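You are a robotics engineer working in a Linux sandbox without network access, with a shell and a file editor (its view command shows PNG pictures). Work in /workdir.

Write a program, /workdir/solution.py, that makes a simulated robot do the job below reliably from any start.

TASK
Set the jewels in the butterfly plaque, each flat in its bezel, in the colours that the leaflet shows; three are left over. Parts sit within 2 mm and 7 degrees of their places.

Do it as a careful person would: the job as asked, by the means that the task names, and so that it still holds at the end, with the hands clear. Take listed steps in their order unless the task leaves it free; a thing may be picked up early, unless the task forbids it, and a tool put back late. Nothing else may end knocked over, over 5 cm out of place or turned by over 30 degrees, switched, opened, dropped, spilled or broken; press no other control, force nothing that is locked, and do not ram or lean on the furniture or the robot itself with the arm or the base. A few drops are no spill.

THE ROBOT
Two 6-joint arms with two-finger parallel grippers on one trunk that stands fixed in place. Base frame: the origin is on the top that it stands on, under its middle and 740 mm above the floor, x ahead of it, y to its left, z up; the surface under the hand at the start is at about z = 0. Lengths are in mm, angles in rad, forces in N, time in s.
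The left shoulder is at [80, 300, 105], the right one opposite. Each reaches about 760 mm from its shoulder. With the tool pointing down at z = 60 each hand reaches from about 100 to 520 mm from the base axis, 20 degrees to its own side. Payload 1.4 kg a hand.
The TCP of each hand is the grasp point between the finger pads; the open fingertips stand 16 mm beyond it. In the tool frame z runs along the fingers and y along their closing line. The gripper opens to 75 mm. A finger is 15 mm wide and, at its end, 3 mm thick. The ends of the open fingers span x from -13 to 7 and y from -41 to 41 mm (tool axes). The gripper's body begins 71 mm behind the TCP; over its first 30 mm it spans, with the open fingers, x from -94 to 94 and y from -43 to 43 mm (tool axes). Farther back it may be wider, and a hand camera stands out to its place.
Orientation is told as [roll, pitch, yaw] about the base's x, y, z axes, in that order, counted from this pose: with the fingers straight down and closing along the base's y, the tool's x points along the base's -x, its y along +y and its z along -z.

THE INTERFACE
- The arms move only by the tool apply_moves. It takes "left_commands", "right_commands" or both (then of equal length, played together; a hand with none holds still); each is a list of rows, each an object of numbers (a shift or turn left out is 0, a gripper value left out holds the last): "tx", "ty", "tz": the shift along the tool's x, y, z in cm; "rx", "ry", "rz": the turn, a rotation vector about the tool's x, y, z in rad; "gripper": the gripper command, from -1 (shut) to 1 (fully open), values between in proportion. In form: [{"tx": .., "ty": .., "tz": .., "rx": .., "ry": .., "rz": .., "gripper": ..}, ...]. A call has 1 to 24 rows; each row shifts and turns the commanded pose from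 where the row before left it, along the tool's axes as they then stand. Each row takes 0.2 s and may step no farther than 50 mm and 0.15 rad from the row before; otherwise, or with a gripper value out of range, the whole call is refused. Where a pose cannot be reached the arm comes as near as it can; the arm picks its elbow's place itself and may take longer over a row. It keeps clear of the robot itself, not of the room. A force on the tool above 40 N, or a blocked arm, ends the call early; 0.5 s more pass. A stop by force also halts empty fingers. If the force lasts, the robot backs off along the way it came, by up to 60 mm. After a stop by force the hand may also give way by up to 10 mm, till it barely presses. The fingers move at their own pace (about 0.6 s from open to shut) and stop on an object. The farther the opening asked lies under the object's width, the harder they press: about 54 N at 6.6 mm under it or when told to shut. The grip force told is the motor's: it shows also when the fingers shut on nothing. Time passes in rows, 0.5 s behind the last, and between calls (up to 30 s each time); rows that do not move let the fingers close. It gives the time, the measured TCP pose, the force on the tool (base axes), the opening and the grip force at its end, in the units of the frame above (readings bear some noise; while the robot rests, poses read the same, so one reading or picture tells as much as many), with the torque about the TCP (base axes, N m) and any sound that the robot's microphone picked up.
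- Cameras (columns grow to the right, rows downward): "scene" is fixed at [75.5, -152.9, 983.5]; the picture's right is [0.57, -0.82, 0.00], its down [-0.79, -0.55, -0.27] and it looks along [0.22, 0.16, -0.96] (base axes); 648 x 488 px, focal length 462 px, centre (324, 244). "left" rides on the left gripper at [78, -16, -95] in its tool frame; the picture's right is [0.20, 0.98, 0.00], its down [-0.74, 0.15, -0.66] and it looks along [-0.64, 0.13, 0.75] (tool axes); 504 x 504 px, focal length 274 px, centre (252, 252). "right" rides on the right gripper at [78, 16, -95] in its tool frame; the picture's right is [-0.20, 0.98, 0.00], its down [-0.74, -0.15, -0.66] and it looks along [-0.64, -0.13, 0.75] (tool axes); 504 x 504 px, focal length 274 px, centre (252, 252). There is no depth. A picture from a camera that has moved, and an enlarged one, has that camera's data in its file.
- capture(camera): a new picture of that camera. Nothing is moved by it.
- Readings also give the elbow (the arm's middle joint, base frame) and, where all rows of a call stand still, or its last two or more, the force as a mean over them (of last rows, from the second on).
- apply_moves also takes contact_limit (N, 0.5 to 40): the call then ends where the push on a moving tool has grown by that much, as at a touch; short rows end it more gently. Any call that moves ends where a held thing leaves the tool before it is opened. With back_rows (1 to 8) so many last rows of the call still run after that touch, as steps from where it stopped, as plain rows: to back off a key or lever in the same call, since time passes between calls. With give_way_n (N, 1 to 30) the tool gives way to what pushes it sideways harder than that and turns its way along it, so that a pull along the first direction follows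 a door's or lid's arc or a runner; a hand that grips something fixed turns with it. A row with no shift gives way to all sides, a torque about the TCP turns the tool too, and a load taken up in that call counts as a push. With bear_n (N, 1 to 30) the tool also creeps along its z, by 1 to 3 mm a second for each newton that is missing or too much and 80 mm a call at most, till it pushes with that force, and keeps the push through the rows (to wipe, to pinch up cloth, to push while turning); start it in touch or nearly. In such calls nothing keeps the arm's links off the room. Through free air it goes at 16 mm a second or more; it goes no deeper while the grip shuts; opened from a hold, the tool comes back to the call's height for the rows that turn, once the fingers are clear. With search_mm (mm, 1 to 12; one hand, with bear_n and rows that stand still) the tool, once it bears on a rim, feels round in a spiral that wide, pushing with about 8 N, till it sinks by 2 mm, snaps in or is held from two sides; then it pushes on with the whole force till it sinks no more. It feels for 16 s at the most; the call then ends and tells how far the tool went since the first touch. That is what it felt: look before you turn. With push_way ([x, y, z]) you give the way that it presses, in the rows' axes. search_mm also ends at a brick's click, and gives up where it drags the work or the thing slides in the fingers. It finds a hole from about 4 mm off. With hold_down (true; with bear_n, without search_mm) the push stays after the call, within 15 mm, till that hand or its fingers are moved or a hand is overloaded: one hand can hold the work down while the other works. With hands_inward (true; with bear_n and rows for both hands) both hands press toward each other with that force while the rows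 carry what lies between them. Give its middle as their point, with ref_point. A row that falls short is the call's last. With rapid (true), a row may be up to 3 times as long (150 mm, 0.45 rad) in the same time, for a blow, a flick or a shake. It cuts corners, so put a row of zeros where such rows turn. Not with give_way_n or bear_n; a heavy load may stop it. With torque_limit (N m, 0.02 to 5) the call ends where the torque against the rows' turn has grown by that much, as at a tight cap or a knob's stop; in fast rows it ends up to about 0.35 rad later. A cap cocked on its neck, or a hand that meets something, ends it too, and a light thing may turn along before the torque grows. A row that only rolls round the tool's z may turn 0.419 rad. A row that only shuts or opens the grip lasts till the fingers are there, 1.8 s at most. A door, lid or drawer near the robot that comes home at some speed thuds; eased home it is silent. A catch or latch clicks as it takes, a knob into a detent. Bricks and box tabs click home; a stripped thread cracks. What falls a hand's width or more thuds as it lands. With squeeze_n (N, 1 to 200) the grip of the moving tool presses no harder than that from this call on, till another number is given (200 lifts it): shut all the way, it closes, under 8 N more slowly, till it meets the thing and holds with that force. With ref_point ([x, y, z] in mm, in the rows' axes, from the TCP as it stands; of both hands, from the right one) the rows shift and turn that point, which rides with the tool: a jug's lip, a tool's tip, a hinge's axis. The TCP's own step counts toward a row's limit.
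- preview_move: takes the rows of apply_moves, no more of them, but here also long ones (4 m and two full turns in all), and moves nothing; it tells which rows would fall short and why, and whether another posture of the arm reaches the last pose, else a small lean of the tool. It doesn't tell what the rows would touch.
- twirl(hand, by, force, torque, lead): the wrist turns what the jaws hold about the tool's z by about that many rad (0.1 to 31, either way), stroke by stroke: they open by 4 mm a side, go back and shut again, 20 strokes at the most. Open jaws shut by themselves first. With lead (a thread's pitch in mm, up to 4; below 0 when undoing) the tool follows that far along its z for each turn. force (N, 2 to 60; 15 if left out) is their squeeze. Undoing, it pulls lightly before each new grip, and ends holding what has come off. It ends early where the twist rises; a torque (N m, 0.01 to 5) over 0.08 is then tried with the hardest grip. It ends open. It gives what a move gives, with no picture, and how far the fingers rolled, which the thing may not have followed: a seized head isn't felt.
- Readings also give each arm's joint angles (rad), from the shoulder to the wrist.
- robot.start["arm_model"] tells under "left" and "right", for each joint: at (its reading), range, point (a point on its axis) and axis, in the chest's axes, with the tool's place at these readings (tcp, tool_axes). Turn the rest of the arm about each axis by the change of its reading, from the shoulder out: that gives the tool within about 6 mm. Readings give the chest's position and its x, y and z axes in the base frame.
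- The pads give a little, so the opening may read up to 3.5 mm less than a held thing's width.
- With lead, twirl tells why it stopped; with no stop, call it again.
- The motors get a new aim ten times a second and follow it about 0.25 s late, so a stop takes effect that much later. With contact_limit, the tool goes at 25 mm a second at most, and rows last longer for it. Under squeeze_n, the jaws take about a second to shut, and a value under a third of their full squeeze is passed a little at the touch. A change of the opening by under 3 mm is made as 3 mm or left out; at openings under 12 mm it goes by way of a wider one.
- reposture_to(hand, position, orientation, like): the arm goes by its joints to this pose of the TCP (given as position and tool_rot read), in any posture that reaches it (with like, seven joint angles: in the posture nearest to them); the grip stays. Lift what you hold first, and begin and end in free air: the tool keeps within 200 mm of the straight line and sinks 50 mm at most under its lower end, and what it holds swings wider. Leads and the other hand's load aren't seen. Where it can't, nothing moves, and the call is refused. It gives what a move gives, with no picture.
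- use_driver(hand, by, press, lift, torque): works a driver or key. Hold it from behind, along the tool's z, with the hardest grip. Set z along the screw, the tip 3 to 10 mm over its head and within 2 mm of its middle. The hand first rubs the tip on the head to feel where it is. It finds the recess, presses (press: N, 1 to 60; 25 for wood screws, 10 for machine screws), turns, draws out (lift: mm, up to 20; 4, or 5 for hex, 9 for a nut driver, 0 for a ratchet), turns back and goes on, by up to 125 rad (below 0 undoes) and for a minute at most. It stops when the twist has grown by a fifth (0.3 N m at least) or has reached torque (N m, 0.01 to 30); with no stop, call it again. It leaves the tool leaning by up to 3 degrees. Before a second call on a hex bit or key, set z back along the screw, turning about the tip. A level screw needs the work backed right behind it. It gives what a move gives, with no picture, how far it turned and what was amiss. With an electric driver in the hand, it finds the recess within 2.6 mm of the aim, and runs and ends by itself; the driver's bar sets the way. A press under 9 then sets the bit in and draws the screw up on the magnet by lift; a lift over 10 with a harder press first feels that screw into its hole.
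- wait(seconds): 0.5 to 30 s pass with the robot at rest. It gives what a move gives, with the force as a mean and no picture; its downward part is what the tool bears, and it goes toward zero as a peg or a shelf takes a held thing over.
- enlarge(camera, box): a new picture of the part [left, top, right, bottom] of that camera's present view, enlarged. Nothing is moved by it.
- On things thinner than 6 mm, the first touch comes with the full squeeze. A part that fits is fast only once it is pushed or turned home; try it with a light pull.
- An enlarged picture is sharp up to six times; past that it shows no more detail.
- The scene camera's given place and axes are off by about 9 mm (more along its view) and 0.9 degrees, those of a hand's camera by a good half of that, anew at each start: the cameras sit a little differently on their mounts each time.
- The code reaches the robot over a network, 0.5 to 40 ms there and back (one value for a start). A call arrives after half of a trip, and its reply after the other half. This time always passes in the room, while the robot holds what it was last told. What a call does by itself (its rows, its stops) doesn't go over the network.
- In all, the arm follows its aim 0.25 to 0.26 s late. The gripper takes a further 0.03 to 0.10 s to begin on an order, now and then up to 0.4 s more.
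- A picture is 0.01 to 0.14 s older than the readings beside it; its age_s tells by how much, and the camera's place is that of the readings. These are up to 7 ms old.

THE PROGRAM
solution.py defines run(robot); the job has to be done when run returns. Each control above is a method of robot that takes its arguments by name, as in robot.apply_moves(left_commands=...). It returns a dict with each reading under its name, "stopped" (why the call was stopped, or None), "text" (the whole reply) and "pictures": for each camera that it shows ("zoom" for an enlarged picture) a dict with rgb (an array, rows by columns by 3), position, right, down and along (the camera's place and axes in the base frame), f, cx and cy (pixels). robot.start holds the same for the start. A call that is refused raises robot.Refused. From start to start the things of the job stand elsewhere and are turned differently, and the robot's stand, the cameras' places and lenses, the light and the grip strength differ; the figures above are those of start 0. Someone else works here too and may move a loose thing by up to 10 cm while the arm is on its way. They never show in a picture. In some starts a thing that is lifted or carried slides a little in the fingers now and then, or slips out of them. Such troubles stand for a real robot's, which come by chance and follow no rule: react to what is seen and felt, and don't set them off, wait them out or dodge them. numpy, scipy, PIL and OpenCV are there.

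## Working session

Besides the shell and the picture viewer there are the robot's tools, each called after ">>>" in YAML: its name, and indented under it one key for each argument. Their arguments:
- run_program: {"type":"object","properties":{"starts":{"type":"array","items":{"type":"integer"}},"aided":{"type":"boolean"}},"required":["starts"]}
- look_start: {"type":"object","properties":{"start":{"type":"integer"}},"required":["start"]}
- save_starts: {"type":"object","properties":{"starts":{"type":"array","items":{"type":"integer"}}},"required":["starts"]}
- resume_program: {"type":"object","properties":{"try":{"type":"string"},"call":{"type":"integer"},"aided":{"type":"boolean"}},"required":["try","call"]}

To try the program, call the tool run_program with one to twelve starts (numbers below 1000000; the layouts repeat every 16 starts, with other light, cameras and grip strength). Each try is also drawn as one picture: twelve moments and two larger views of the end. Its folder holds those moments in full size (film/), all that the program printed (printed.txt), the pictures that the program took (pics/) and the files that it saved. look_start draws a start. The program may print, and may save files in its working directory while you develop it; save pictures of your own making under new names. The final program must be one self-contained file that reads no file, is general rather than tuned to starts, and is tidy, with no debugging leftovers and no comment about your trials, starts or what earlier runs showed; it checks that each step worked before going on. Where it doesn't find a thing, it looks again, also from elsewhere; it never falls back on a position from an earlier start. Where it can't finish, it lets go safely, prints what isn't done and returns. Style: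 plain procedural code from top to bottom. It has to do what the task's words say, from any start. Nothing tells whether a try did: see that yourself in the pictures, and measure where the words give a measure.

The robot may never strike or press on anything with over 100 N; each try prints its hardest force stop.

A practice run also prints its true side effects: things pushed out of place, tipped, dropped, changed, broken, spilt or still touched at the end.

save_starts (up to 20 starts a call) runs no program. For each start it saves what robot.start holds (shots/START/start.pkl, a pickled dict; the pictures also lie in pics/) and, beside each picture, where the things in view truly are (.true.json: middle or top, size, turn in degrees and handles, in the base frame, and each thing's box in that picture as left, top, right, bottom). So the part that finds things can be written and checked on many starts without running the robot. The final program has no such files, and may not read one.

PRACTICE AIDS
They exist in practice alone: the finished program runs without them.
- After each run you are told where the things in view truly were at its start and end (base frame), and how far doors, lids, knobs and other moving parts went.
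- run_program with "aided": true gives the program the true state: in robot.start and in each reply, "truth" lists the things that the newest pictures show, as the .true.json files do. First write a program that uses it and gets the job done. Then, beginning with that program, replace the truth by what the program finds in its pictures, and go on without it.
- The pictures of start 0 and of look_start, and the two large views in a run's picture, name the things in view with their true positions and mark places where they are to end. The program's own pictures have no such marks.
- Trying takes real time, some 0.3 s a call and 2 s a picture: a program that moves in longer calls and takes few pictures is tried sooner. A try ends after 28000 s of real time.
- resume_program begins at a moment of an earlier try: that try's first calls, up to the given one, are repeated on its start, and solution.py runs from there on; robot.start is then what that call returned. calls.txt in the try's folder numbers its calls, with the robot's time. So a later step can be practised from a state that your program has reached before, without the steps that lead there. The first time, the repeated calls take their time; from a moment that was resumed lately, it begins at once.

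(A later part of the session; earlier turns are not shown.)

```bash
cd /workdir && wc -l src/*.py && cat src/10_models.py src/20_pictures.py src/30_plaque.py src/40_jewels.py
```

```text
  189 src/10_models.py
  109 src/20_pictures.py
   84 src/30_plaque.py
  133 src/40_jewels.py
  187 src/50_arms.py
  149 src/60_calibration.py
   89 src/65_leaflet.py
   98 src/70_survey.py
   81 src/80_planning.py
  165 src/85_handling.py
  113 src/90_job.py
 1397 total
"""Set the jewels in the butterfly plaque, in the colours and the order of the leaflet.

Lengths are in mm and angles in rad. Poses are 4 x 4 matrices. The world frame is the base
frame as the scene camera sees it, levelled on the plaque.
"""
from types import SimpleNamespace

import cv2
import numpy as np
from scipy import ndimage
from scipy.spatial import ConvexHull, cKDTree
from scipy.spatial.transform import Rotation


# ---------------------------------------------------------------- geometry

def rot_x(a):
    return np.array([[1, 0, 0], [0, np.cos(a), -np.sin(a)], [0, np.sin(a), np.cos(a)]])


def rot_y(a):
    return np.array([[np.cos(a), 0, np.sin(a)], [0, 1, 0], [-np.sin(a), 0, np.cos(a)]])


def rot_z(a):
    return np.array([[np.cos(a), -np.sin(a), 0], [np.sin(a), np.cos(a), 0], [0, 0, 1]])


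def pose(position=(0, 0, 0), axes=np.eye(3)):
    T = np.eye(4)
    T[:3, :3], T[:3, 3] = axes, position
    return T


def flat_pose(x, y, z, yaw):
    return pose((x, y, z), rot_z(yaw))


def inverse(T):
    return pose(-T[:3, :3].T @ T[:3, 3], T[:3, :3].T)


def from_vector(v):
    """Pose from a shift and a rotation vector."""
    return pose(v[:3], cv2.Rodrigues(np.array(v[3:6], float))[0])


def to_vector(T):
    return np.r_[T[:3, 3], Rotation.from_matrix(T[:3, :3]).as_rotvec()]


def carry(T, points):
    return np.asarray(points, float) @ T[:3, :3].T + T[:3, 3]


def raised(T, height):
    return pose((0, 0, height)) @ T


def yaw_of(T):
    return np.arctan2(T[1, 0] - T[0, 1], T[0, 0] + T[1, 1])


def tilt_of(T):
    return np.arccos(np.clip(T[2, 2], -1, 1))


def levelled(T, z):
    return flat_pose(T[0, 3], T[1, 3], z, yaw_of(T))


def apart(A, B):
    """Distance of two poses as seen from above."""
    return np.linalg.norm(A[:2, 3] - B[:2, 3])


def wrapped(angle, period=2 * np.pi):
    return (angle + period / 2) % period - period / 2


def unit(v):
    return v / (np.linalg.norm(v, axis=-1, keepdims=True) + 1e-12)


def at_height(outline, z):
    return np.c_[outline, np.full(len(outline), float(z))]


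def ring(T, radius, height=10.0):
    return carry(T, at_height(ellipse(8, radius, radius), height))


def points_along(line, step):
    """Evenly spaced points of a polyline, and its direction at each."""
    line = np.array(line, float)
    run_up = np.r_[0, np.cumsum(np.linalg.norm(np.diff(line, axis=0), axis=1))]
    s = np.arange(step / 2, run_up[-1], step)
    before, after = (np.stack([np.interp(s + d, run_up, c) for c in line.T], -1) for d in (-0.05, 0.05))
    return (before + after) / 2, unit(after - before)


def ellipse(corners, a, b):
    t = np.arange(corners) * 2 * np.pi / corners
    return np.c_[a * np.cos(t), b * np.sin(t)]


def mirrored(half):
    """Closes the upper half of an outline with its mirror image."""
    half = np.array(half, float)
    return np.vstack([half, (half * [1, -1])[half[:, 1] > 0][::-1]])


def widened(outline, by):
    normal = unit((np.roll(outline, -1, 0) - outline)[:, ::-1] * [1, -1])
    before = np.roll(normal, 1, 0)
    return outline + by * (normal + before) / (1 + (normal * before).sum(1))[:, None]


# ---------------------------------------------------------------- the kit

JEWEL_RINGS = [(5.8, 1), (11.8, 1), (14.5, 0.82), (16.1, 0.5)]  # height and scale, above the grey foot


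def make_shape(name, outline, folds, grips, grip_x=0.0, crown_x=0.0):
    """The coloured part of a jewel. grips lists (yaw of the hand, width) across pairs of parallel sides."""
    n, top = len(outline), len(JEWEL_RINGS) - 1
    corners = np.vstack([at_height((outline - [crown_x, 0]) * s + [crown_x, 0], z) for z, s in JEWEL_RINGS])
    faces = [list(range(n))[::-1], list(range(top * n, top * n + n))]
    faces += [[k * n + i, k * n + (i + 1) % n, k * n + n + (i + 1) % n, k * n + n + i]
              for k in range(top) for i in range(n)]
    edges = {}
    for index, face in enumerate(faces):
        for a, b in zip(face, face[1:] + face[:1]):
            edges.setdefault((min(a, b), max(a, b)), []).append(index)
    points, ways, beside = [], [], []
    for (a, b), pair in edges.items():
        count = max(1, round(np.linalg.norm(corners[b] - corners[a]) / 2))
        points += [corners[a] + (corners[b] - corners[a]) * (k + 0.5) / count for k in range(count)]
        ways += [unit(corners[b] - corners[a])] * count
        beside += [pair] * count
    a, b, c = (corners[[face[k] for face in faces]] for k in range(3))
    return SimpleNamespace(
        name=name, outline=outline, corners=corners, folds=folds, grip_x=grip_x,
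        grips=[(np.radians(yaw), width) for yaw, width in grips], edge_points=np.array(points), edge_ways=np.array(ways),
        edge_normals=unit(np.cross(b - a, c - b))[np.array(beside)])


SHAPES = {shape.name: shape for shape in [
    make_shape("round", ellipse(16, 10.5, 10.5), 16, [(11.25, 20.6)]),
    make_shape("hexagon", ellipse(6, 12.5, 12.5), 6, [(0, 21.6)]),
    make_shape("oval", ellipse(14, 16, 11), 2, [(0, 21.4)]),
    make_shape("square", mirrored([(9.5, 7.5), (7.5, 9.5), (-7.5, 9.5), (-9.5, 7.5)]), 4, [(0, 19)]),
    make_shape("oblong", mirrored([(13.5, 5), (9.5, 9), (-9.5, 9), (-13.5, 5)]), 2, [(0, 18), (90, 27)]),
    make_shape("marquise", mirrored([(20.1, 0), (12.55, 6.05), (4.55, 8.5), (-4.55, 8.5), (-12.55, 6.05), (-20.1, 0)]),
               2, [(0, 17)]),
    make_shape("teardrop", mirrored([(25.6, 0), (14.7, 8.5), (2.3, 13.5), (-5.1, 13.5), (-11.4, 9.8), (-15, 3.55)]),
               1, [(0, 27), (180, 27)], grip_x=-1.0, crown_x=3.5)]}

TRAY_FLOOR = 4.0
PLAQUE_TOP, PLAQUE_HALF, BEZEL_HEIGHT = 20.0, np.array([135.0, 100.0]), 4.0

# The plaque's frame lies on its face, with y toward the head. Its bezels, in the order of the leaflet:
BEZELS = [("marquise", 0, -42, 90), ("oblong", 0, 8, 90), ("round", 0, 46, 90),
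          ("hexagon", -100, 20, 165), ("hexagon", 100, 20, 15), ("round", -92, 66, 0), ("round", 92, 66, 0),
          ("teardrop", -53, 32, -32), ("teardrop", 53, 32, 212),
          ("square", -81, -62, 220), ("square", 81, -62, -40), ("oval", -44, -32, 220), ("oval", 44, -32, -40)]
SEATS = [flat_pose(x, y, 0, np.radians(yaw)) for _, x, y, yaw in BEZELS]

# The lines printed on its right half; the left half mirrors them.
UPPER_WING = [(13.2, 23.0), (28.6, 54.9), (29.9, 57.0), (31.6, 58.8), (34.1, 60.5), (80.3, 89.3), (84.5, 91.0),
              (88.1, 91.4), (90.1, 91.2), (109.3, 87.6), (112.0, 86.5), (114.1, 85.1), (116.1, 83.0), (118.0, 80.1),
              (119.2, 76.8), (125.5, 25.3), (125.4, 21.8), (124.9, 19.4), (124.0, 17.1), (114.2, 2.3), (111.5, -0.7),
              (107.9, -2.9), (105.0, -3.6), (103.0, -3.8), (24.7, -2.1), (22.7, -1.7), (19.0, 0.0), (16.7, 1.8),
              (14.4, 4.5)]
LOWER_WING = [(17.1, -12.0), (19.7, -9.7), (21.4, -8.7), (24.2, -7.6), (27.3, -7.2), (65.7, -9.6), (68.6, -10.4),
              (72.1, -12.3), (100.0, -40.8), (101.3, -42.4), (102.5, -44.6), (103.3, -47.0), (103.8, -49.9),
              (102.6, -70.8), (101.4, -75.6), (99.4, -79.0), (96.5, -81.5), (94.3, -82.7), (91.1, -83.8),
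              (70.0, -87.3), (65.5, -86.6), (61.1, -84.1), (27.3, -58.4), (25.5, -56.9), (23.8, -54.4),
              (23.0, -52.7), (14.1, -24.6), (13.6, -21.1), (13.9, -18.2), (15.4, -14.4), (17.1, -12.0)]
FEELER = [(3.5, 61.8), (4.6, 66.1), (6.6, 70.1), (8.8, 73.5), (11.7, 76.9), (15.7, 80.7), (19.5, 83.9), (24.4, 87.5)]
BORDER = [(0, 94.2), (123.8, 94.2), (125.9, 93.8), (127.7, 92.6), (128.9, 90.8), (129.25, 88.8), (129.25, -88.9),
          (128.9, -90.9), (127.7, -92.7), (125.9, -93.9), (123.8, -94.3), (0, -94.3)]
LINE_POINTS, LINE_WAYS = (np.vstack(part) for part in zip(*[
    points_along(at_height(np.array(line) * [side, 1], 0), 2.0)
    for line in (UPPER_WING, LOWER_WING, FEELER, BORDER) for side in (1, -1)]))
RIM_POINTS = np.vstack([
    carry(seat, points_along(at_height(widened(SHAPES[bezel[0]].outline, 2.0), 2)[np.r_[:len(SHAPES[bezel[0]].outline), 0]], 5.0)[0])
    for bezel, seat in zip(BEZELS, SEATS)])


# ---------------------------------------------------------------- pictures

def given_camera(picture):
    axes = np.array([picture["right"], picture["down"], picture["along"]]).T
    return pose(picture["position"], Rotation.from_matrix(axes).as_matrix())


def project(picture, points):
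    """Pixels of points that are given in the camera's frame."""
    depth = np.maximum(points[..., 2:], 1.0)
    return points[..., :2] / depth * picture["f"] + [picture["cx"] - 0.5, picture["cy"] - 0.5]


def on_level(picture, camera, pixels, z):
    """Where the rays through pixels meet the height z."""
    flat = (np.asarray(pixels, float) - [picture["cx"] - 0.5, picture["cy"] - 0.5]) / picture["f"]
    rays = np.concatenate([flat, np.ones_like(flat[..., :1])], -1) @ camera[:3, :3].T
    return camera[:3, 3] + rays * (z - camera[2, 3]) / np.minimum(rays[..., 2:], -1e-3)


def in_picture(picture, pixels, border=0):
    rows, columns = picture["rgb"].shape[:2]
    return ((pixels >= border) & (pixels <= [columns - 1 - border, rows - 1 - border])).all(-1)


def sample(image, pixels):
    if image.ndim == 3:
        return np.stack([sample(channel, pixels) for channel in np.moveaxis(image, 2, 0)], -1)
    return ndimage.map_coordinates(image, [pixels[..., 1], pixels[..., 0]], order=1, mode="nearest")


def blurred(image, sigma):
    return cv2.GaussianBlur(image.astype(np.float32), (0, 0), sigma)


def disc(size):
    return cv2.getStructuringElement(cv2.MORPH_ELLIPSE, (int(size) | 1, int(size) | 1))


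def with_colours(picture, sample_picture):
    """Adds the colours as complex numbers: the angle is the hue, the size the saturation.

    The colour cast is taken from a wide picture of the same camera, most of which is grey."""
    grey = blurred(sample_picture["rgb"], 2).reshape(-1, 3)[::7] + 2
    grey = grey[(grey.max(1) < 240) & (grey.mean(1) > 30)]
    rgb = blurred(picture["rgb"], 0.8) / np.median(grey / grey.mean(1, keepdims=True), 0)
    return dict(picture, colours=2 * rgb @ np.exp(2j * np.pi / 3 * np.arange(3)) / (rgb.sum(-1) + 15))


def take_picture(robot, camera, around=None, least=84):
    """The whole view of a camera, or the part of it that holds some of its pixels."""
    wide = robot.start["pictures"][camera]
    if around is None:
        return with_colours(robot.capture(camera=camera)["pictures"][camera], wide)
    size = np.array(wide["rgb"].shape[1::-1])
    low, high = np.min(around, 0), np.max(around, 0)
    half = size / 2 * np.clip(max(np.maximum(high - low, least) / size), 1 / 6, 1)
    middle = np.clip((low + high) / 2, half, size - half)
    box = [int(round(v)) for v in (*(middle - half), *(middle + half))]
    return with_colours(robot.enlarge(camera=camera, box=box)["pictures"]["zoom"], wide)


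def picture_of(robot, camera, points, least=84):
    """An enlarged picture of points that are given in the camera's frame."""
    return take_picture(robot, camera, project(robot.start["pictures"][camera], np.array(points)), least)


def behind_fingers(fingers, points):
    """Which points, given in the camera's frame, are hidden by the fingers."""
    hidden = np.zeros(len(points), bool)
    for part in fingers:
        planes = ConvexHull(part).equations
        slope, room = points @ planes[:, :3].T, 0.5 - planes[:, 3]
        reach = room / np.where(abs(slope) < 1e-9, 1e-9, slope)
        hidden |= np.where(slope < 0, reach, 0).max(1) < np.minimum(np.where(slope >= 0, reach, 1).min(1), 1)
    return hidden


def search_pose(score, spread, first=3000, rounds=(1, 0.45, 0.2, 0.1, 0.05)):
    """Random search, from coarse to fine, for the small motion with the best score(motions, coarseness)."""
    random, best = np.random.default_rng(0), np.zeros((1, 6))
    for coarseness in rounds:
        count = first if coarseness == rounds[0] else first // 3
        motions = best[random.integers(len(best), size=count)] + random.normal(size=(count, 6)) * spread * coarseness
        motions[:len(best)] = best
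        best = motions[np.argsort(-score(motions, coarseness))[:25]]
    return from_vector(best[0])


def moved_points(motions, points):
    turns = Rotation.from_rotvec(motions[:, 3:]).as_matrix()
    return np.einsum("nij,pj->npi", turns, points, optimize=True) + motions[:, None, :3]


def fit_pose(picture, X, points, pixels, normals, weights, tolerance, prior, spread):
    """Moves the pose X (in the camera's frame) till points of the thing fall on the lines found for them.

    Returns the pose and the remaining errors in pixels."""
    for _ in range(4):
        seen = carry(X, points)
        errors = ((project(picture, seen) - pixels) * normals).sum(1)
        slope = np.c_[normals, -(normals * seen[:, :2]).sum(1) / seen[:, 2]] * picture["f"] / seen[:, 2:] @ X[:3, :3]
        jacobian = np.c_[slope, np.cross(points, slope)]
        weighted = jacobian.T * weights / (1 + (errors / tolerance) ** 2) ** 2
        information = weighted @ jacobian + np.diag(spread ** -2.0)
        X = X @ from_vector(-np.linalg.solve(information, weighted @ errors + to_vector(inverse(prior) @ X) / spread ** 2))
    return X, errors


# ---------------------------------------------------------------- seeing the plaque

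def plaque_corners(margin=0):
    return at_height((PLAQUE_HALF + margin) * [(1, 1), (-1, 1), (-1, -1), (1, -1)], 0)


def blue_level(picture):
    """Gold rims and printed lines are dark in the blue channel."""
    return np.log(blurred(picture["rgb"][..., 2], 0.6) + 8)


def guess_plaque(picture, camera):
    """Rough pose of the plaque, wherever it lies in a scene picture."""
    cell, half = 2.5, 70
    x, y = np.meshgrid(np.arange(-50, 650, cell), np.arange(-550, 700, cell))
    pixels = project(picture, carry(inverse(camera), np.stack([x, y, np.full_like(x, PLAQUE_TOP)], -1)))
    top = sample(blurred(picture["rgb"], 0.5), pixels) + 10
    brightness = np.log(top.mean(-1))
    pinkness = np.clip(np.log(top[..., 0] * top[..., 2] / top[..., 1] ** 2), -0.3, 0.3) * (brightness > np.median(brightness))
    lines = np.minimum(cv2.morphologyEx(np.log(top[..., 2]), cv2.MORPH_BLACKHAT, disc(5)), 0.4)
    views = [blurred(view, 1.0) for view in (brightness, pinkness, lines)]
    best = (-np.inf, None)
    for yaw in np.radians(np.arange(0, 360, 4)):
        def cells(points):
            return (np.array(points)[:, :2] @ rot_z(yaw)[:2, :2].T / cell + half).round().astype(np.int32)
        drawn = np.zeros((3, 2 * half + 1, 2 * half + 1), np.float32)
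        cv2.fillPoly(drawn[0], [cells(plaque_corners())], 1)
        for side in (1, -1):
            cv2.fillPoly(drawn[1], [cells(np.array(UPPER_WING) * [side, 1])], 1)
            cv2.fillPoly(drawn[1], [cells(np.array(LOWER_WING) * [side, 1])], -1)
        drawn[2][tuple(cells(LINE_POINTS).T[::-1])] = 0.5
        drawn[2][tuple(cells(RIM_POINTS).T[::-1])] = 2
        match = sum(cv2.matchTemplate(view, blurred(part, 1.0), cv2.TM_CCOEFF_NORMED) for view, part in zip(views, drawn))
        row, column = np.unravel_index(match.argmax(), match.shape)
        if match.max() > best[0]:
            best = (match.max(), flat_pose(x[0, column + half], y[row + half, 0], PLAQUE_TOP, yaw))
    return best[1]


def catch_plaque(picture, X, spread):
    """Brings a pose of the plaque, which is off by about spread, near to what the picture shows."""
    pivot = pose(on_level(picture, inverse(X), np.array(picture["rgb"].shape[1::-1]) * [0.5, 0.35], 0).clip(-100, 100))
    scale = picture["f"] / np.linalg.norm((X @ pivot)[:3, 3])
    rgb = blurred(picture["rgb"], 1.0)
    marks = (cv2.morphologyEx(blue_level(picture), cv2.MORPH_BLACKHAT, disc(8 * scale + 2)) > 0.25) & (rgb[..., 0] > 1.15 * rgb[..., 2])
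    distance = cv2.distanceTransform((~marks).astype(np.uint8), cv2.DIST_L2, 3) / scale
    points = np.vstack([LINE_POINTS[::3], RIM_POINTS]) - pivot[:3, 3]

    def score(motions, coarseness):
        pixels = project(picture, carry(X @ pivot, moved_points(motions, points))).round().astype(int)
        inside = in_picture(picture, pixels)
        gap = distance[pixels[..., 1] * inside, pixels[..., 0] * inside] / (1.5 + 0.7 * spread[0] * coarseness)
        return (inside * np.maximum(0.55 - gap, -0.15)).sum(1)

    return X @ pivot @ search_pose(score, np.array(spread)) @ inverse(pivot)


def track_plaque(picture, X, fingers):
    """Fits the printed lines. Returns the plaque's pose in the camera's frame, or None if they do not fit."""
    level, prior = blue_level(picture), X
    for reach in (3.0, 2.0, 1.2, 0.8):
        seen = carry(X, LINE_POINTS)
        pixels = project(picture, seen)
        use = in_picture(picture, pixels, 4) & (seen[:, 2] > 30) & ~behind_fingers(fingers, seen)
        if use.sum() < 40:
            return None
        points, ways, pixels = LINE_POINTS[use], LINE_WAYS[use], pixels[use]
        normals = unit(project(picture, carry(X, points + ways)) - pixels)[:, ::-1] * [1, -1]
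        across = project(picture, carry(X, points + ways[:, [1, 0, 2]] * [1, -1, 0])) - pixels
        width = np.maximum(1.1 * abs((across * normals).sum(1)), 2.0)[:, None]
        offsets = np.linspace(-1, 1, 49) * (reach + 0.6) * width
        left, inner_left, inner_right, right = (
            sample(level, pixels[:, None] + normals[:, None] * (offsets + k * width)[..., None]) for k in (-1, -0.2, 0.2, 1))
        line, beside = (inner_left + inner_right) / 2, np.minimum(left, right)
        peak = np.where(abs(offsets) <= reach * width, beside - line, -1).argmax(1)[:, None]
        line_peak, beside_peak, offset_peak = (np.take_along_axis(a, peak, 1) for a in (line, beside, offsets))
        ink = np.maximum((np.exp(line_peak) + np.exp(beside_peak)) / 2 - np.exp(line), 0) * (abs(offsets - offset_peak) < width)
        found = (beside_peak - line_peak)[:, 0] > 0.1
        pixels = pixels + normals * ((ink * offsets).sum(1) / (ink.sum(1) + 1e-9))[:, None]
        X, errors = fit_pose(picture, X, points, pixels, normals, found * 2.0, reach * np.median(width) / 2.5,
                             prior, np.r_[50, 50, 50, 0.1, 0.1, 0.3])
    matched = found & (abs(errors) < 0.3 * width[:, 0])
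    return X if matched.sum() >= max(40, 0.45 * len(matched)) else None


# ---------------------------------------------------------------- seeing jewels

def hue_gap(a, b):
    return abs(wrapped(a - b))


def likeness(picture, hue):
    """From 0 to 1: how much each pixel has the colour of a jewel."""
    turned = picture["colours"] * np.exp(-1j * hue)
    return np.clip((turned.real - 1.5 * abs(turned.imag) - 0.08) / 0.17, 0, 1)


def coloured_blobs(picture, least_width, saturation=0.2):
    """Compact patches of one strong colour, each with its hue, middle and convex outline in pixels."""
    colours = picture["colours"]
    mask = (abs(colours) > saturation) & (picture["rgb"].max(-1) > 14)
    for axis in (0, 1):
        mask &= abs(np.angle(colours * np.roll(colours, 1, axis).conj())) < 0.3
    mask = cv2.morphologyEx(mask.astype(np.uint8), cv2.MORPH_OPEN, disc(max(least_width, 3)))
    labels, blobs = ndimage.label(mask)[0], []
    for label, box in enumerate(ndimage.find_objects(labels), 1):
        inside = labels[box] == label
        pixels = (np.argwhere(inside) + [box[0].start, box[1].start])[:, ::-1].astype(np.float32)
        outline = cv2.convexHull(pixels)[:, 0]
        if len(pixels) > 0.6 * cv2.contourArea(outline) > 0:
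            blobs.append(SimpleNamespace(hue=np.angle(colours[box][inside].mean()), middle=pixels.mean(0), outline=outline))
    return blobs


def jewel_spots(picture, camera):
    """Blobs on the table that are about as large as a jewel."""
    middle = on_level(picture, camera, np.array(picture["rgb"].shape[1::-1]) * [0.5, 0.4], TRAY_FLOOR)
    spots = []
    for blob in coloured_blobs(picture, 4.5 * picture["f"] / np.linalg.norm(middle - camera[:3, 3])):
        blob.place = on_level(picture, camera, blob.middle, TRAY_FLOOR + 11)
        area = cv2.contourArea(on_level(picture, camera, blob.outline, TRAY_FLOOR + 11)[:, :2].astype(np.float32))
        if 70 < area < 1800 and 60 < blob.place[0] < 600 and abs(blob.place[1]) < 660:
            spots.append(blob)
    return spots


def match_outline(picture, camera, blob, shape, floor):
    """The level pose of a shape that explains a blob best. Returns the misfit in mm, the shape and the pose."""
    ways = ellipse(32, 1, 1)
    basis = np.c_[ways, np.ones(len(ways))]
    place = on_level(picture, camera, blob.middle, floor + 10)
    scale = picture["f"] / carry(inverse(camera), place)[2]
    yaws = np.arange(0, 2 * np.pi / shape.folds, 0.06)
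    corners = np.array([carry(flat_pose(*place[:2], floor, yaw), shape.corners) for yaw in yaws])
    gaps = (blob.outline @ ways.T).max(0) - (project(picture, carry(inverse(camera), corners)) @ ways.T).max(1)
    shifts = np.linalg.lstsq(basis, gaps.T, rcond=None)[0].T
    misfits = np.hypot((gaps - shifts @ basis.T).std(1), 0.3 * (shifts[:, 2] + 0.7)) / scale
    k = misfits.argmin()
    x, y, _ = on_level(picture, camera, blob.middle + shifts[k, :2], floor + 10)
    return misfits[k], shape, flat_pose(x, y, floor, yaws[k])


def jewel_edges(picture, shape, X, fingers):
    """Points on the visible edges, their pixels, the outward normals there, and which lie on the outline."""
    facing = (shape.edge_normals * unit(inverse(X)[:3, 3] - shape.edge_points)[:, None]).sum(-1)
    seen = carry(X, shape.edge_points)
    pixels = project(picture, seen)
    use = (facing.max(1) > 0.1) & (abs(facing).min(1) > 0.06) & in_picture(picture, pixels, 3) & ~behind_fingers(fingers, seen)
    points, pixels = shape.edge_points[use], pixels[use]
    normals = unit(project(picture, carry(X, points + shape.edge_ways[use])) - pixels)[:, ::-1] * [1, -1]
    outward = ((pixels - project(picture, carry(X, [0, 0, 10]))) * normals).sum(1)
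    return points, pixels, normals * np.where(outward < 0, -1, 1)[:, None], facing[use].min(1) < 0


def edge_distances(picture):
    """For each of twelve directions, how many pixels away the next edge of about that direction is."""
    level = np.sqrt(blurred(picture["rgb"], 1.1) + 4)
    across, down = (cv2.Sobel(level, cv2.CV_32F, *order) * 100 for order in ((1, 0), (0, 1)))
    noise = np.median(np.hypot(across, down).max(-1))
    edges = cv2.Canny(across.astype(np.int16), down.astype(np.int16), 2.5 * noise + 15, 4.5 * noise + 30, L2gradient=True) > 0
    twice = np.angle(((across + 1j * down) ** 2).sum(-1))
    return np.array([cv2.distanceTransform((~edges | (np.cos(twice - k * np.pi / 6) < 0.8)).astype(np.uint8), cv2.DIST_L2, 3)
                     for k in range(12)])


def catch_jewel(picture, jewel, X, spread, fingers):
    """Brings a pose of a jewel, which is off by about spread, near to the edges and the colour in the picture."""
    pivot, scale = pose((0, 0, 10)), picture["f"] / X[2, 3]
    points, _, normals, outline = jewel_edges(picture, jewel.shape, X, fingers)
    if outline.sum() < 5:
        return X
    ways = np.round(np.arctan2(normals[:, 1], normals[:, 0]) * 12 / np.pi).astype(int) % 12
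    distances, like = edge_distances(picture) / scale, likeness(picture, jewel.hue)
    last = np.array(like.shape[::-1]) - 1

    def score(motions, coarseness):
        pixels = project(picture, carry(X @ pivot, moved_points(motions, points - pivot[:3, 3])))
        on, beyond = (np.clip(p.round().astype(int), 0, last) for p in (pixels, pixels[:, outline] + normals[outline] * 1.5 * scale))
        edges = np.maximum(1 - distances[ways, on[..., 1], on[..., 0]] / (0.35 + 1.6 * coarseness), 0).mean(1)
        colour = like[on[..., 1], on[..., 0]].mean(1) - like[beyond[..., 1], beyond[..., 0]].mean(1)
        return edges + (0.15 + 0.5 * coarseness) * colour - 0.004 * ((motions / spread) ** 2).sum(1)

    return X @ pivot @ search_pose(score, spread, 2400, (1, 0.5, 0.25, 0.12, 0.06)) @ inverse(pivot)


def track_jewel(picture, jewel, X, spread, fingers):
    """Fits a jewel's facets from a pose X in the camera's frame. Returns the pose and how well it fits, from 0 to 1."""
    prior, scale, rgb = X, picture["f"] / X[2, 3], blurred(picture["rgb"], 0.8)
    for reach in (0.8, 0.6, 0.4, 0.3):
        points, pixels, normals, _ = jewel_edges(picture, jewel.shape, X, fingers)
        if len(points) < 25:
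            return 0.0, prior
        offsets = np.arange(-reach * scale - 2, reach * scale + 2.01, 0.5)
        profile = sum(sample(rgb, pixels[:, None] + normals[:, None] * offsets[:, None] + k * scale * normals[:, None, ::-1] * [1, -1])
                      for k in (-0.35, 0, 0.35)) / 3
        change = np.linalg.norm(profile[:, 3:] - profile[:, :-3], axis=-1)
        peak = change[:, 1:-1].argmax(1)[:, None]
        before, top, after = (np.take_along_axis(change, peak + k, 1)[:, 0] for k in range(3))
        shift = offsets[peak[:, 0]] + 1.25 + 0.25 * (after - before) / np.maximum(2 * top - before - after, 1e-6)
        strength = np.clip(top / (3 + 0.08 * profile.max(-1).mean(1)) - 0.5, 0, 1) * (top >= np.maximum(before, after))
        X, errors = fit_pose(picture, X, points, pixels + normals * (shift * (strength > 0))[:, None], normals,
                             strength * (6 / scale) ** 2, max(reach * scale / 2, 0.7), prior, spread)
    coloured = sample(likeness(picture, jewel.hue), pixels).mean()
    return np.mean(strength * np.exp(-(errors / (0.3 + 0.07 * scale)) ** 2)) * min(coloured / 0.25, 1), X


def find_jewel(picture, jewel, X, spread, fingers):
    """The best fit of a jewel that lies within about spread of X, in the camera's frame."""
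    tries = [track_jewel(picture, jewel, X, spread, fingers)]
    for factor in (1, 0.5, 1.5, 1):
        start = tries[-1][1] if len(tries) > 3 else X
        tries.append(track_jewel(picture, jewel, catch_jewel(picture, jewel, start, spread * factor, fingers), spread, fingers))
        tries.sort(key=lambda fit: fit[0])
        if tries[-1][0] > 0.45:
            break
    return tries[-1]
```

```bash
cd /workdir && cat src/50_arms.py src/60_calibration.py
```

```text
# ---------------------------------------------------------------- the arms
# A hand's frame lies between its fingertips, with z up the fingers and y along their closing line.
# The joints are: turn, shoulder, elbow, wrist pitch, wrist roll, hand turn.

SHOULDERS = {"left": np.array([60.0, 300.0, 105.0]), "right": np.array([60.0, -300.0, 105.0])}
UPPER_ARM, FOREARM, WRIST, FINGERTIPS = 264.0, np.array([245.0, 0.0, 60.0]), 74.0, np.array([-41.5, 0.0, -182.3])
JOINT_LOW = np.array([-2.58, -1.536, -1.535, -3.106, -1.536, -2.059])
JOINT_HIGH = np.array([2.58, 2.059, 1.483, -0.035, 1.536, 2.059])
JOINT_FRICTION = np.array([5.0, 8.0, 8.0, 5.0, 5.5, 6.0]) / 1000  # how far a sliding joint trails its command
JOINT_GIVE = np.array([4.0, 2.0, 2.0, 4.0, 3.0, 2.5]) / 1000  # the motion over which that builds up
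TCP = pose((-2.5, 0, 16), np.diag([-1.0, 1.0, -1.0]))
CAMERA_MOUNTS = {side: pose((-80.5, -16 * sign, 111), rot_z(np.pi / 2 + 0.2043 * sign) @ rot_x(2.425))
                 for side, sign in (("left", 1), ("right", -1))}
FINGER_SECTIONS = [(0, -5, 5, 3), (22, -7, 15, 6.5), (62, -12, 32, 22)]  # height, from x, to x, thickness
MAX_OPENING = 75.0

# What the readings don't tell: the pose of the arm's foot, offsets and sag of its joints, the camera's seat.
MODEL_SPREAD = np.r_[20, 20, 6, 0.025, 0.025, 0.03, 0.001, 0.015, 0.015, 0.06, 0.05, 0.06, [0.01] * 6, [5] * 3, [0.01] * 3]


class Setback(Exception):
    """A step did not work; the job goes on from a fresh look."""


def forward(q):
    turn = rot_z(q[0])
    pitch = turn @ rot_y(q[1] + q[2] + q[3])
    wrist = turn @ ([20, 0, 0] + rot_y(q[1])[:, 2] * UPPER_ARM + rot_y(q[1] + q[2]) @ FOREARM) - pitch[:, 2] * WRIST
    axes = pitch @ rot_x(q[4]) @ rot_z(q[5])
    return pose(wrist + axes @ FINGERTIPS, axes)


def backward(T):
    """Joints for a pose of the hand; they are not finite where it lies out of reach."""
    wrist = T[:3, 3] - T[:3, :3] @ FINGERTIPS
    turn = np.arctan2(wrist[1], wrist[0])
    axes = rot_z(-turn) @ T[:3, :3]
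    pitch = np.arctan2(axes[0, 2], axes[2, 2])
    out, up = np.hypot(*wrist[:2]) - 20 + WRIST * np.sin(pitch), wrist[2] + WRIST * np.cos(pitch)
    forearm = np.linalg.norm(FOREARM)
    cosine = (out ** 2 + up ** 2 - UPPER_ARM ** 2 - forearm ** 2) / (2 * UPPER_ARM * forearm)
    bend = np.arccos(cosine) if abs(cosine) < 1 else np.nan
    shoulder = np.arctan2(out, up) - np.arctan2(forearm * np.sin(bend), UPPER_ARM + forearm * np.cos(bend))
    elbow = bend - np.arctan2(FOREARM[0], FOREARM[2])
    return np.array([turn, shoulder, elbow, pitch - shoulder - elbow, -np.arcsin(axes[1, 2]), np.arctan2(axes[1, 0], axes[1, 1])])


def joint_margin(q):
    return np.minimum(q - JOINT_LOW, JOINT_HIGH - q).min() if np.isfinite(q).all() else -1.0


def read_hand(reply, side):
    axes = Rotation.from_euler("xyz", reply[side + "_tool_rot"]).as_matrix() @ TCP[:3, :3]
    return pose(reply[side + "_position"], axes) @ inverse(TCP)


def read_joints(reply, side):
    return backward(pose(-SHOULDERS[side]) @ read_hand(reply, side))


def make_arm(robot, side):
    joints = read_joints(robot.start, side)
    return SimpleNamespace(
        robot=robot, side=side, joints=joints, command=joints, droop=np.zeros(6), opening=robot.start[side + "_width"],
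        model=np.zeros(len(MODEL_SPREAD)), doubt=np.diag(MODEL_SPREAD ** 2), held=None, parked=False, calibrated=False)


def joint_errors(model, q):
    return model[6:12] + model[12:18] * [q[0], np.sin(q[1]), np.cos(q[1] + q[2]), np.sin(q[1:4].sum()), q[4], q[5]]


def hand_of(arm, model=None):
    model = arm.model if model is None else model
    return pose(SHOULDERS[arm.side]) @ from_vector(model[:6]) @ forward(arm.joints + joint_errors(model, arm.joints))


def mount_of(arm, model=None):
    return CAMERA_MOUNTS[arm.side] @ from_vector((arm.model if model is None else model)[18:])


def camera_of(arm):
    return hand_of(arm) @ mount_of(arm)


def joints_for(arm, hand):
    true = backward(inverse(pose(SHOULDERS[arm.side]) @ from_vector(arm.model[:6])) @ hand)
    return true - joint_errors(arm.model, true - joint_errors(arm.model, true))


def fingers_of(arm):
    """The fingers as convex parts in the camera's frame."""
    sections = [[[(x, side * (arm.opening / 2 + y), height) for x in (near, far) for y in (0, thickness)]
                 for height, near, far, thickness in FINGER_SECTIONS] for side in (1, -1)]
    return [carry(inverse(mount_of(arm)), finger[k] + finger[k + 1]) for finger in sections for k in range(len(finger) - 1)]


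def learn(arm, misfit, noise):
    """Updates the arm's model by an observation, unless it is too surprising. The true model has no misfit."""
    model, doubt = arm.model, arm.doubt
    for _ in range(2):
        now = misfit(model)
        slopes = np.array([misfit(model + step) - now for step in np.diag(MODEL_SPREAD * 1e-4)]).T / (MODEL_SPREAD * 1e-4)
        weight = np.linalg.inv(slopes @ doubt @ slopes.T + np.diag(noise ** 2))
        surprise = now + slopes @ (arm.model - model)
        model = arm.model - doubt @ slopes.T @ weight @ surprise
    if surprise @ weight @ surprise > 45:
        return False
    arm.model, arm.doubt = model, doubt - doubt @ slopes.T @ weight @ slopes @ doubt
    arm.doubt[:18, :18] += np.diag((0.01 * MODEL_SPREAD[:18]) ** 2)
    return True


def rows_between(a, b):
    """Rows that lead the tool from one joint command to another."""
    step = to_vector(inverse(forward(a) @ TCP) @ forward(b) @ TCP)
    if np.linalg.norm(step[:3]) > 48 or np.linalg.norm(step[3:]) > 0.145:
        return rows_between(a, (a + b) / 2) + rows_between((a + b) / 2, b)
    return [dict(zip(("tx", "ty", "tz", "rx", "ry", "rz"), (step / [10, 10, 10, 1, 1, 1]).tolist()))]


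def send(arm, rows, **options):
    """Plays rows and takes the readings. A stop leaves the command where the arm stands."""
    for first in range(0, len(rows), 24):
        try:
            reply = arm.robot.apply_moves(**{arm.side + "_commands": rows[first:first + 24]}, **options)
        except arm.robot.Refused as refusal:
            arm.command = arm.joints
            raise Setback(f"the {arm.side} arm refused a move: {refusal}")
        arm.joints, arm.opening = read_joints(reply, arm.side), reply[arm.side + "_width"]
        if reply["stopped"] or "out of reach" in reply["text"]:
            arm.command = arm.joints
            raise Setback(f"the {arm.side} arm stopped: {reply['stopped'] or 'out of reach'}")


def joint_path(start, goal, step):
    """Joints from start to goal; the height of the hand changes evenly, and it eases in at the end."""
    a, b = forward(start), forward(goal)
    length = max(np.linalg.norm(b[:3, 3] - a[:3, 3]), 200 * abs(goal - start).max(), 250 * abs(goal - start)[[0, 5]].sum())
    count = int(length / step) + 1
    shares = np.r_[np.arange(1, count) / count, [1 - 0.25 / count] * int(length > 8), 1]
    path = []
    for share in shares:
        q = start + (goal - start) * share
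        level = backward(raised(forward(q), a[2, 3] + (b[2, 3] - a[2, 3]) * share - forward(q)[2, 3]))
        path.append(level if joint_margin(level) > 0.03 else q)
    return path


def dragged(drag, before, q):
    """How far friction holds the joints back once they have moved. The shoulder rubs harder when it leans out."""
    friction = JOINT_FRICTION * [1, 1 + max(np.sin(q[1]), 0), 1, 1, 1, 1]
    drag = np.clip(drag, -friction, friction)
    return drag + (np.sign(q - before) * friction - drag) * (1 - np.exp(-abs(q - before) / JOINT_GIVE))


def move(arm, hand, step=30.0, touching=False):
    """Moves the hand to a pose. The commands lead by what friction and weight hold each joint back.

    A free move also measures the weight's share; a hand that is touching something cannot."""
    goal = joints_for(arm, hand)
    if joint_margin(goal) < 0.02:
        raise Setback(f"the {arm.side} arm cannot reach the place")
    path = [arm.joints] + joint_path(arm.joints, goal, step)
    commands, drag = [arm.command], arm.command - arm.joints - arm.droop
    for before, q in zip(path, path[1:]):
        drag = dragged(drag, before, q)
        commands.append(np.clip(q + arm.droop + drag, JOINT_LOW + 0.005, JOINT_HIGH - 0.005))
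    arm.command, arm.parked = commands[-1], False
    send(arm, [row for a, b in zip(commands, commands[1:]) for row in rows_between(a, b)])
    if not touching:
        lag = arm.command - arm.joints - arm.droop
        surprise = lag - dragged(lag, path[max(len(path) - 3, 0)], arm.joints)
        arm.droop = arm.droop + surprise * np.clip(abs(surprise).max() / 0.04, 0.25, 0.8)


def settle(arm, hand, within=1.5, step=30.0):
    """Moves till the readings show the hand near a pose."""
    for attempt in range(5):
        move(arm, hand, step)
        if np.linalg.norm(hand_of(arm)[:3, 3] - hand[:3, 3]) < within + 0.25 * attempt:
            break


def set_fingers(arm, opening, **options):
    send(arm, [{"gripper": float(np.clip(2 * opening / MAX_OPENING - 1, -1, 1))}, {}], **options)


# ---------------------------------------------------------------- where things are

TRAVEL_HEIGHT = 62.0
NEAR, FAR = np.array([[5, 5, 3, 0.015, 0.015, 0.02], [22, 22, 12, 0.06, 0.06, 0.08]])  # how far off the plaque may seem
VIEW_NOISE = np.array([0.9, 0.9, 0.6, 0.004, 0.004, 0.004])  # the play of the gears, which no reading shows


def upright_hand(arm, radius, bearing, height, turn=0.0, pitch=0.0):
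    """A pose of the hand, told from the arm's foot."""
    place = SHOULDERS[arm.side] * [1, 1, 0] + rot_z(bearing) @ [radius, 0, height]
    return pose(place, rot_z(bearing) @ rot_y(pitch) @ rot_z(turn))


def bearing_of(arm, place):
    offset = place[:2] - SHOULDERS[arm.side][:2]
    return np.linalg.norm(offset), np.arctan2(offset[1], offset[0])


def room_for(arm, hand):
    """How easily the arm takes a pose: above 0 it is within its joints' ranges and clear of the robot."""
    camera = carry(hand, CAMERA_MOUNTS[arm.side][:3, 3])
    from_foot = min(bearing_of(arm, place)[0] for place in (camera, hand[:3, 3]))
    from_mast = min(np.linalg.norm(place[:2]) for place in (camera, hand[:3, 3]))
    return min(joint_margin(joints_for(arm, hand)) - 0.06, (from_foot - 95) / 200, (from_mast - 110) / 200)


def lift(arm, height=TRAVEL_HEIGHT):
    hand = hand_of(arm)
    if hand[2, 3] < height - 8:
        move(arm, raised(hand, height - hand[2, 3]), 15.0)


def parking_bearing(job, arm):
    """How far outward an arm has to swing to leave the plaque free."""
    return np.arcsin(np.clip((np.sign(SHOULDERS[arm.side][1]) * job.plaque[1, 3] + 40) / 250, 0, 0.85))


def park(job, arm):
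    if not arm.parked:
        lift(arm)
        move(arm, upright_hand(arm, 250, np.sign(SHOULDERS[arm.side][1]) * parking_bearing(job, arm), 100))
        arm.parked = True


def travel(job, arm, hand):
    """Goes to a pose above the things on the table, with the other arm out of the way."""
    for other in job.arms:
        if other is not arm:
            park(job, other)
    lift(arm)
    settle(arm, hand, within=5.0)


def find_plaque(job):
    picture = take_picture(job.robot, "scene")
    X = inverse(job.scene) @ guess_plaque(picture, job.scene)
    close = picture_of(job.robot, "scene", carry(X, plaque_corners(18)))
    return levelled(job.scene @ catch_plaque(close, X, (5, 5, 0, 0, 0, 0.03)), PLAQUE_TOP)


def plaque_has_moved(job):
    """Parks the arms and looks with the scene camera whether the plaque lies elsewhere now."""
    for arm in job.arms:
        park(job, arm)
    now = find_plaque(job)
    if apart(now, job.plaque) < 6 and abs(yaw_of(inverse(now) @ job.plaque)) < 0.04:
        return False
    job.plaque = now
    return True


def see_plaque(job, arm, picture, spreads):
    """The plaque's pose as a hand camera shows it. It corrects the arm's model, or the plaque's place if that changed."""
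    expected = inverse(camera_of(arm)) @ job.plaque
    for spread in spreads:
        X = track_plaque(picture, expected if spread is None else catch_plaque(picture, expected, spread), fingers_of(arm))
        if X is not None:
            break
    else:
        return None

    def misfit(model):
        return to_vector(inverse(hand_of(arm, model)) @ job.plaque @ inverse(mount_of(arm, model) @ X))

    if not learn(arm, misfit, VIEW_NOISE):
        if not arm.calibrated or tilt_of(camera_of(arm) @ X) > 0.05:
            return None
        job.plaque = levelled(camera_of(arm) @ X, PLAQUE_TOP)
        learn(arm, misfit, VIEW_NOISE)
    return camera_of(arm) @ X


def find_fingertip(picture, pixel):
    """The end of a dark finger that points up into a bright part of the picture, near a pixel."""
    level, scale = blurred(picture["rgb"].max(-1), 1.0), picture["f"] / 140
    rows, columns = np.indices(level.shape)
    window = (abs(columns - pixel[0]) < 16 * scale) & (abs(rows - pixel[1]) < 14 * scale)
    dark, bright = np.percentile(level[window], [4, 70])
    mask = cv2.morphologyEx(((level < 0.65 * dark + 0.35 * bright) & window).astype(np.uint8), cv2.MORPH_OPEN, disc(1.2 * scale))
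    labels = ndimage.label(mask)[0]
    finger = labels == np.bincount(labels[labels > 0], minlength=2)[1:].argmax() + 1
    if bright < 1.6 * dark or finger.sum() < 10 * scale ** 2 or rows[finger].min() < pixel[1] - 13 * scale:
        return None
    top = rows[finger].min()
    return np.array([columns[finger & (rows < top + 0.7 * scale)].mean(), top - 0.5])


def see_fingertips(arm):
    """Learns how the camera sits on the hand from where it sees the open fingertips."""
    tips = np.array([(FINGER_SECTIONS[0][1], side * (arm.opening / 2 + 1.8), 0) for side in (1, -1)])
    pictures = [picture_of(arm.robot, arm.side, [tip]) for tip in carry(inverse(mount_of(arm)), tips)]

    def expected(model):
        return np.array([project(*pair) for pair in zip(pictures, carry(inverse(mount_of(arm, model)), tips))])

    found = [find_fingertip(*pair) for pair in zip(pictures, expected(arm.model))]
    return all(pixel is not None for pixel in found) and learn(
        arm, lambda model: (expected(model) - found).ravel() * 140 / pictures[0]["f"], np.full(4, 0.3))


def viewpoint(job, arm, height, turn, shift):
    """A pose from which the camera sees the plaque behind the fingertips, or None."""
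    radius, bearing = bearing_of(arm, carry(job.plaque, [*shift, 0]))
    for pitch, short in [(0, 0), (0, -35), (-0.2, 0), (0, 35), (-0.2, 35), (-0.4, 0), (-0.4, 40), (-0.55, 40), (-0.55, 90)]:
        hand = upright_hand(arm, radius - short, bearing, PLAQUE_TOP, turn, pitch)
        way = hand[:3, :3] @ CAMERA_MOUNTS[arm.side][:3, 3]
        hand[:3, 3] += way * (height - PLAQUE_TOP) / way[2]
        if room_for(arm, hand) > 0.02:
            return hand
    return None


def learn_arm(job, arm):
    """Looks at the plaque and the fingertips from several sides, to learn where the hand truly is."""
    arm.model, arm.doubt = np.zeros(len(MODEL_SPREAD)), np.diag(MODEL_SPREAD ** 2)
    views, misses, tips_seen = 0, 0, False
    for height, turn, shift in [(100, 0, (0, 0)), (75, 0.9, (0, 0)), (75, -0.9, (0, 0)), (70, 0, (40, 0)),
                                (70, 0.5, (-40, 0)), (70, -0.5, (0, 30)), (90, 1.3, (0, -30)), (90, -1.3, (0, 0))]:
        hand = viewpoint(job, arm, height if views else 100, turn, shift)
        if hand is not None and misses < 3:
            travel(job, arm, hand)
            seen = see_plaque(job, arm, take_picture(job.robot, arm.side), [FAR, FAR / 2, FAR * 1.6]) is not None
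            views, misses = views + seen, misses + (not seen)
            tips_seen = tips_seen or see_fingertips(arm)
            if views >= 3 and tips_seen:
                return True
    return False
```

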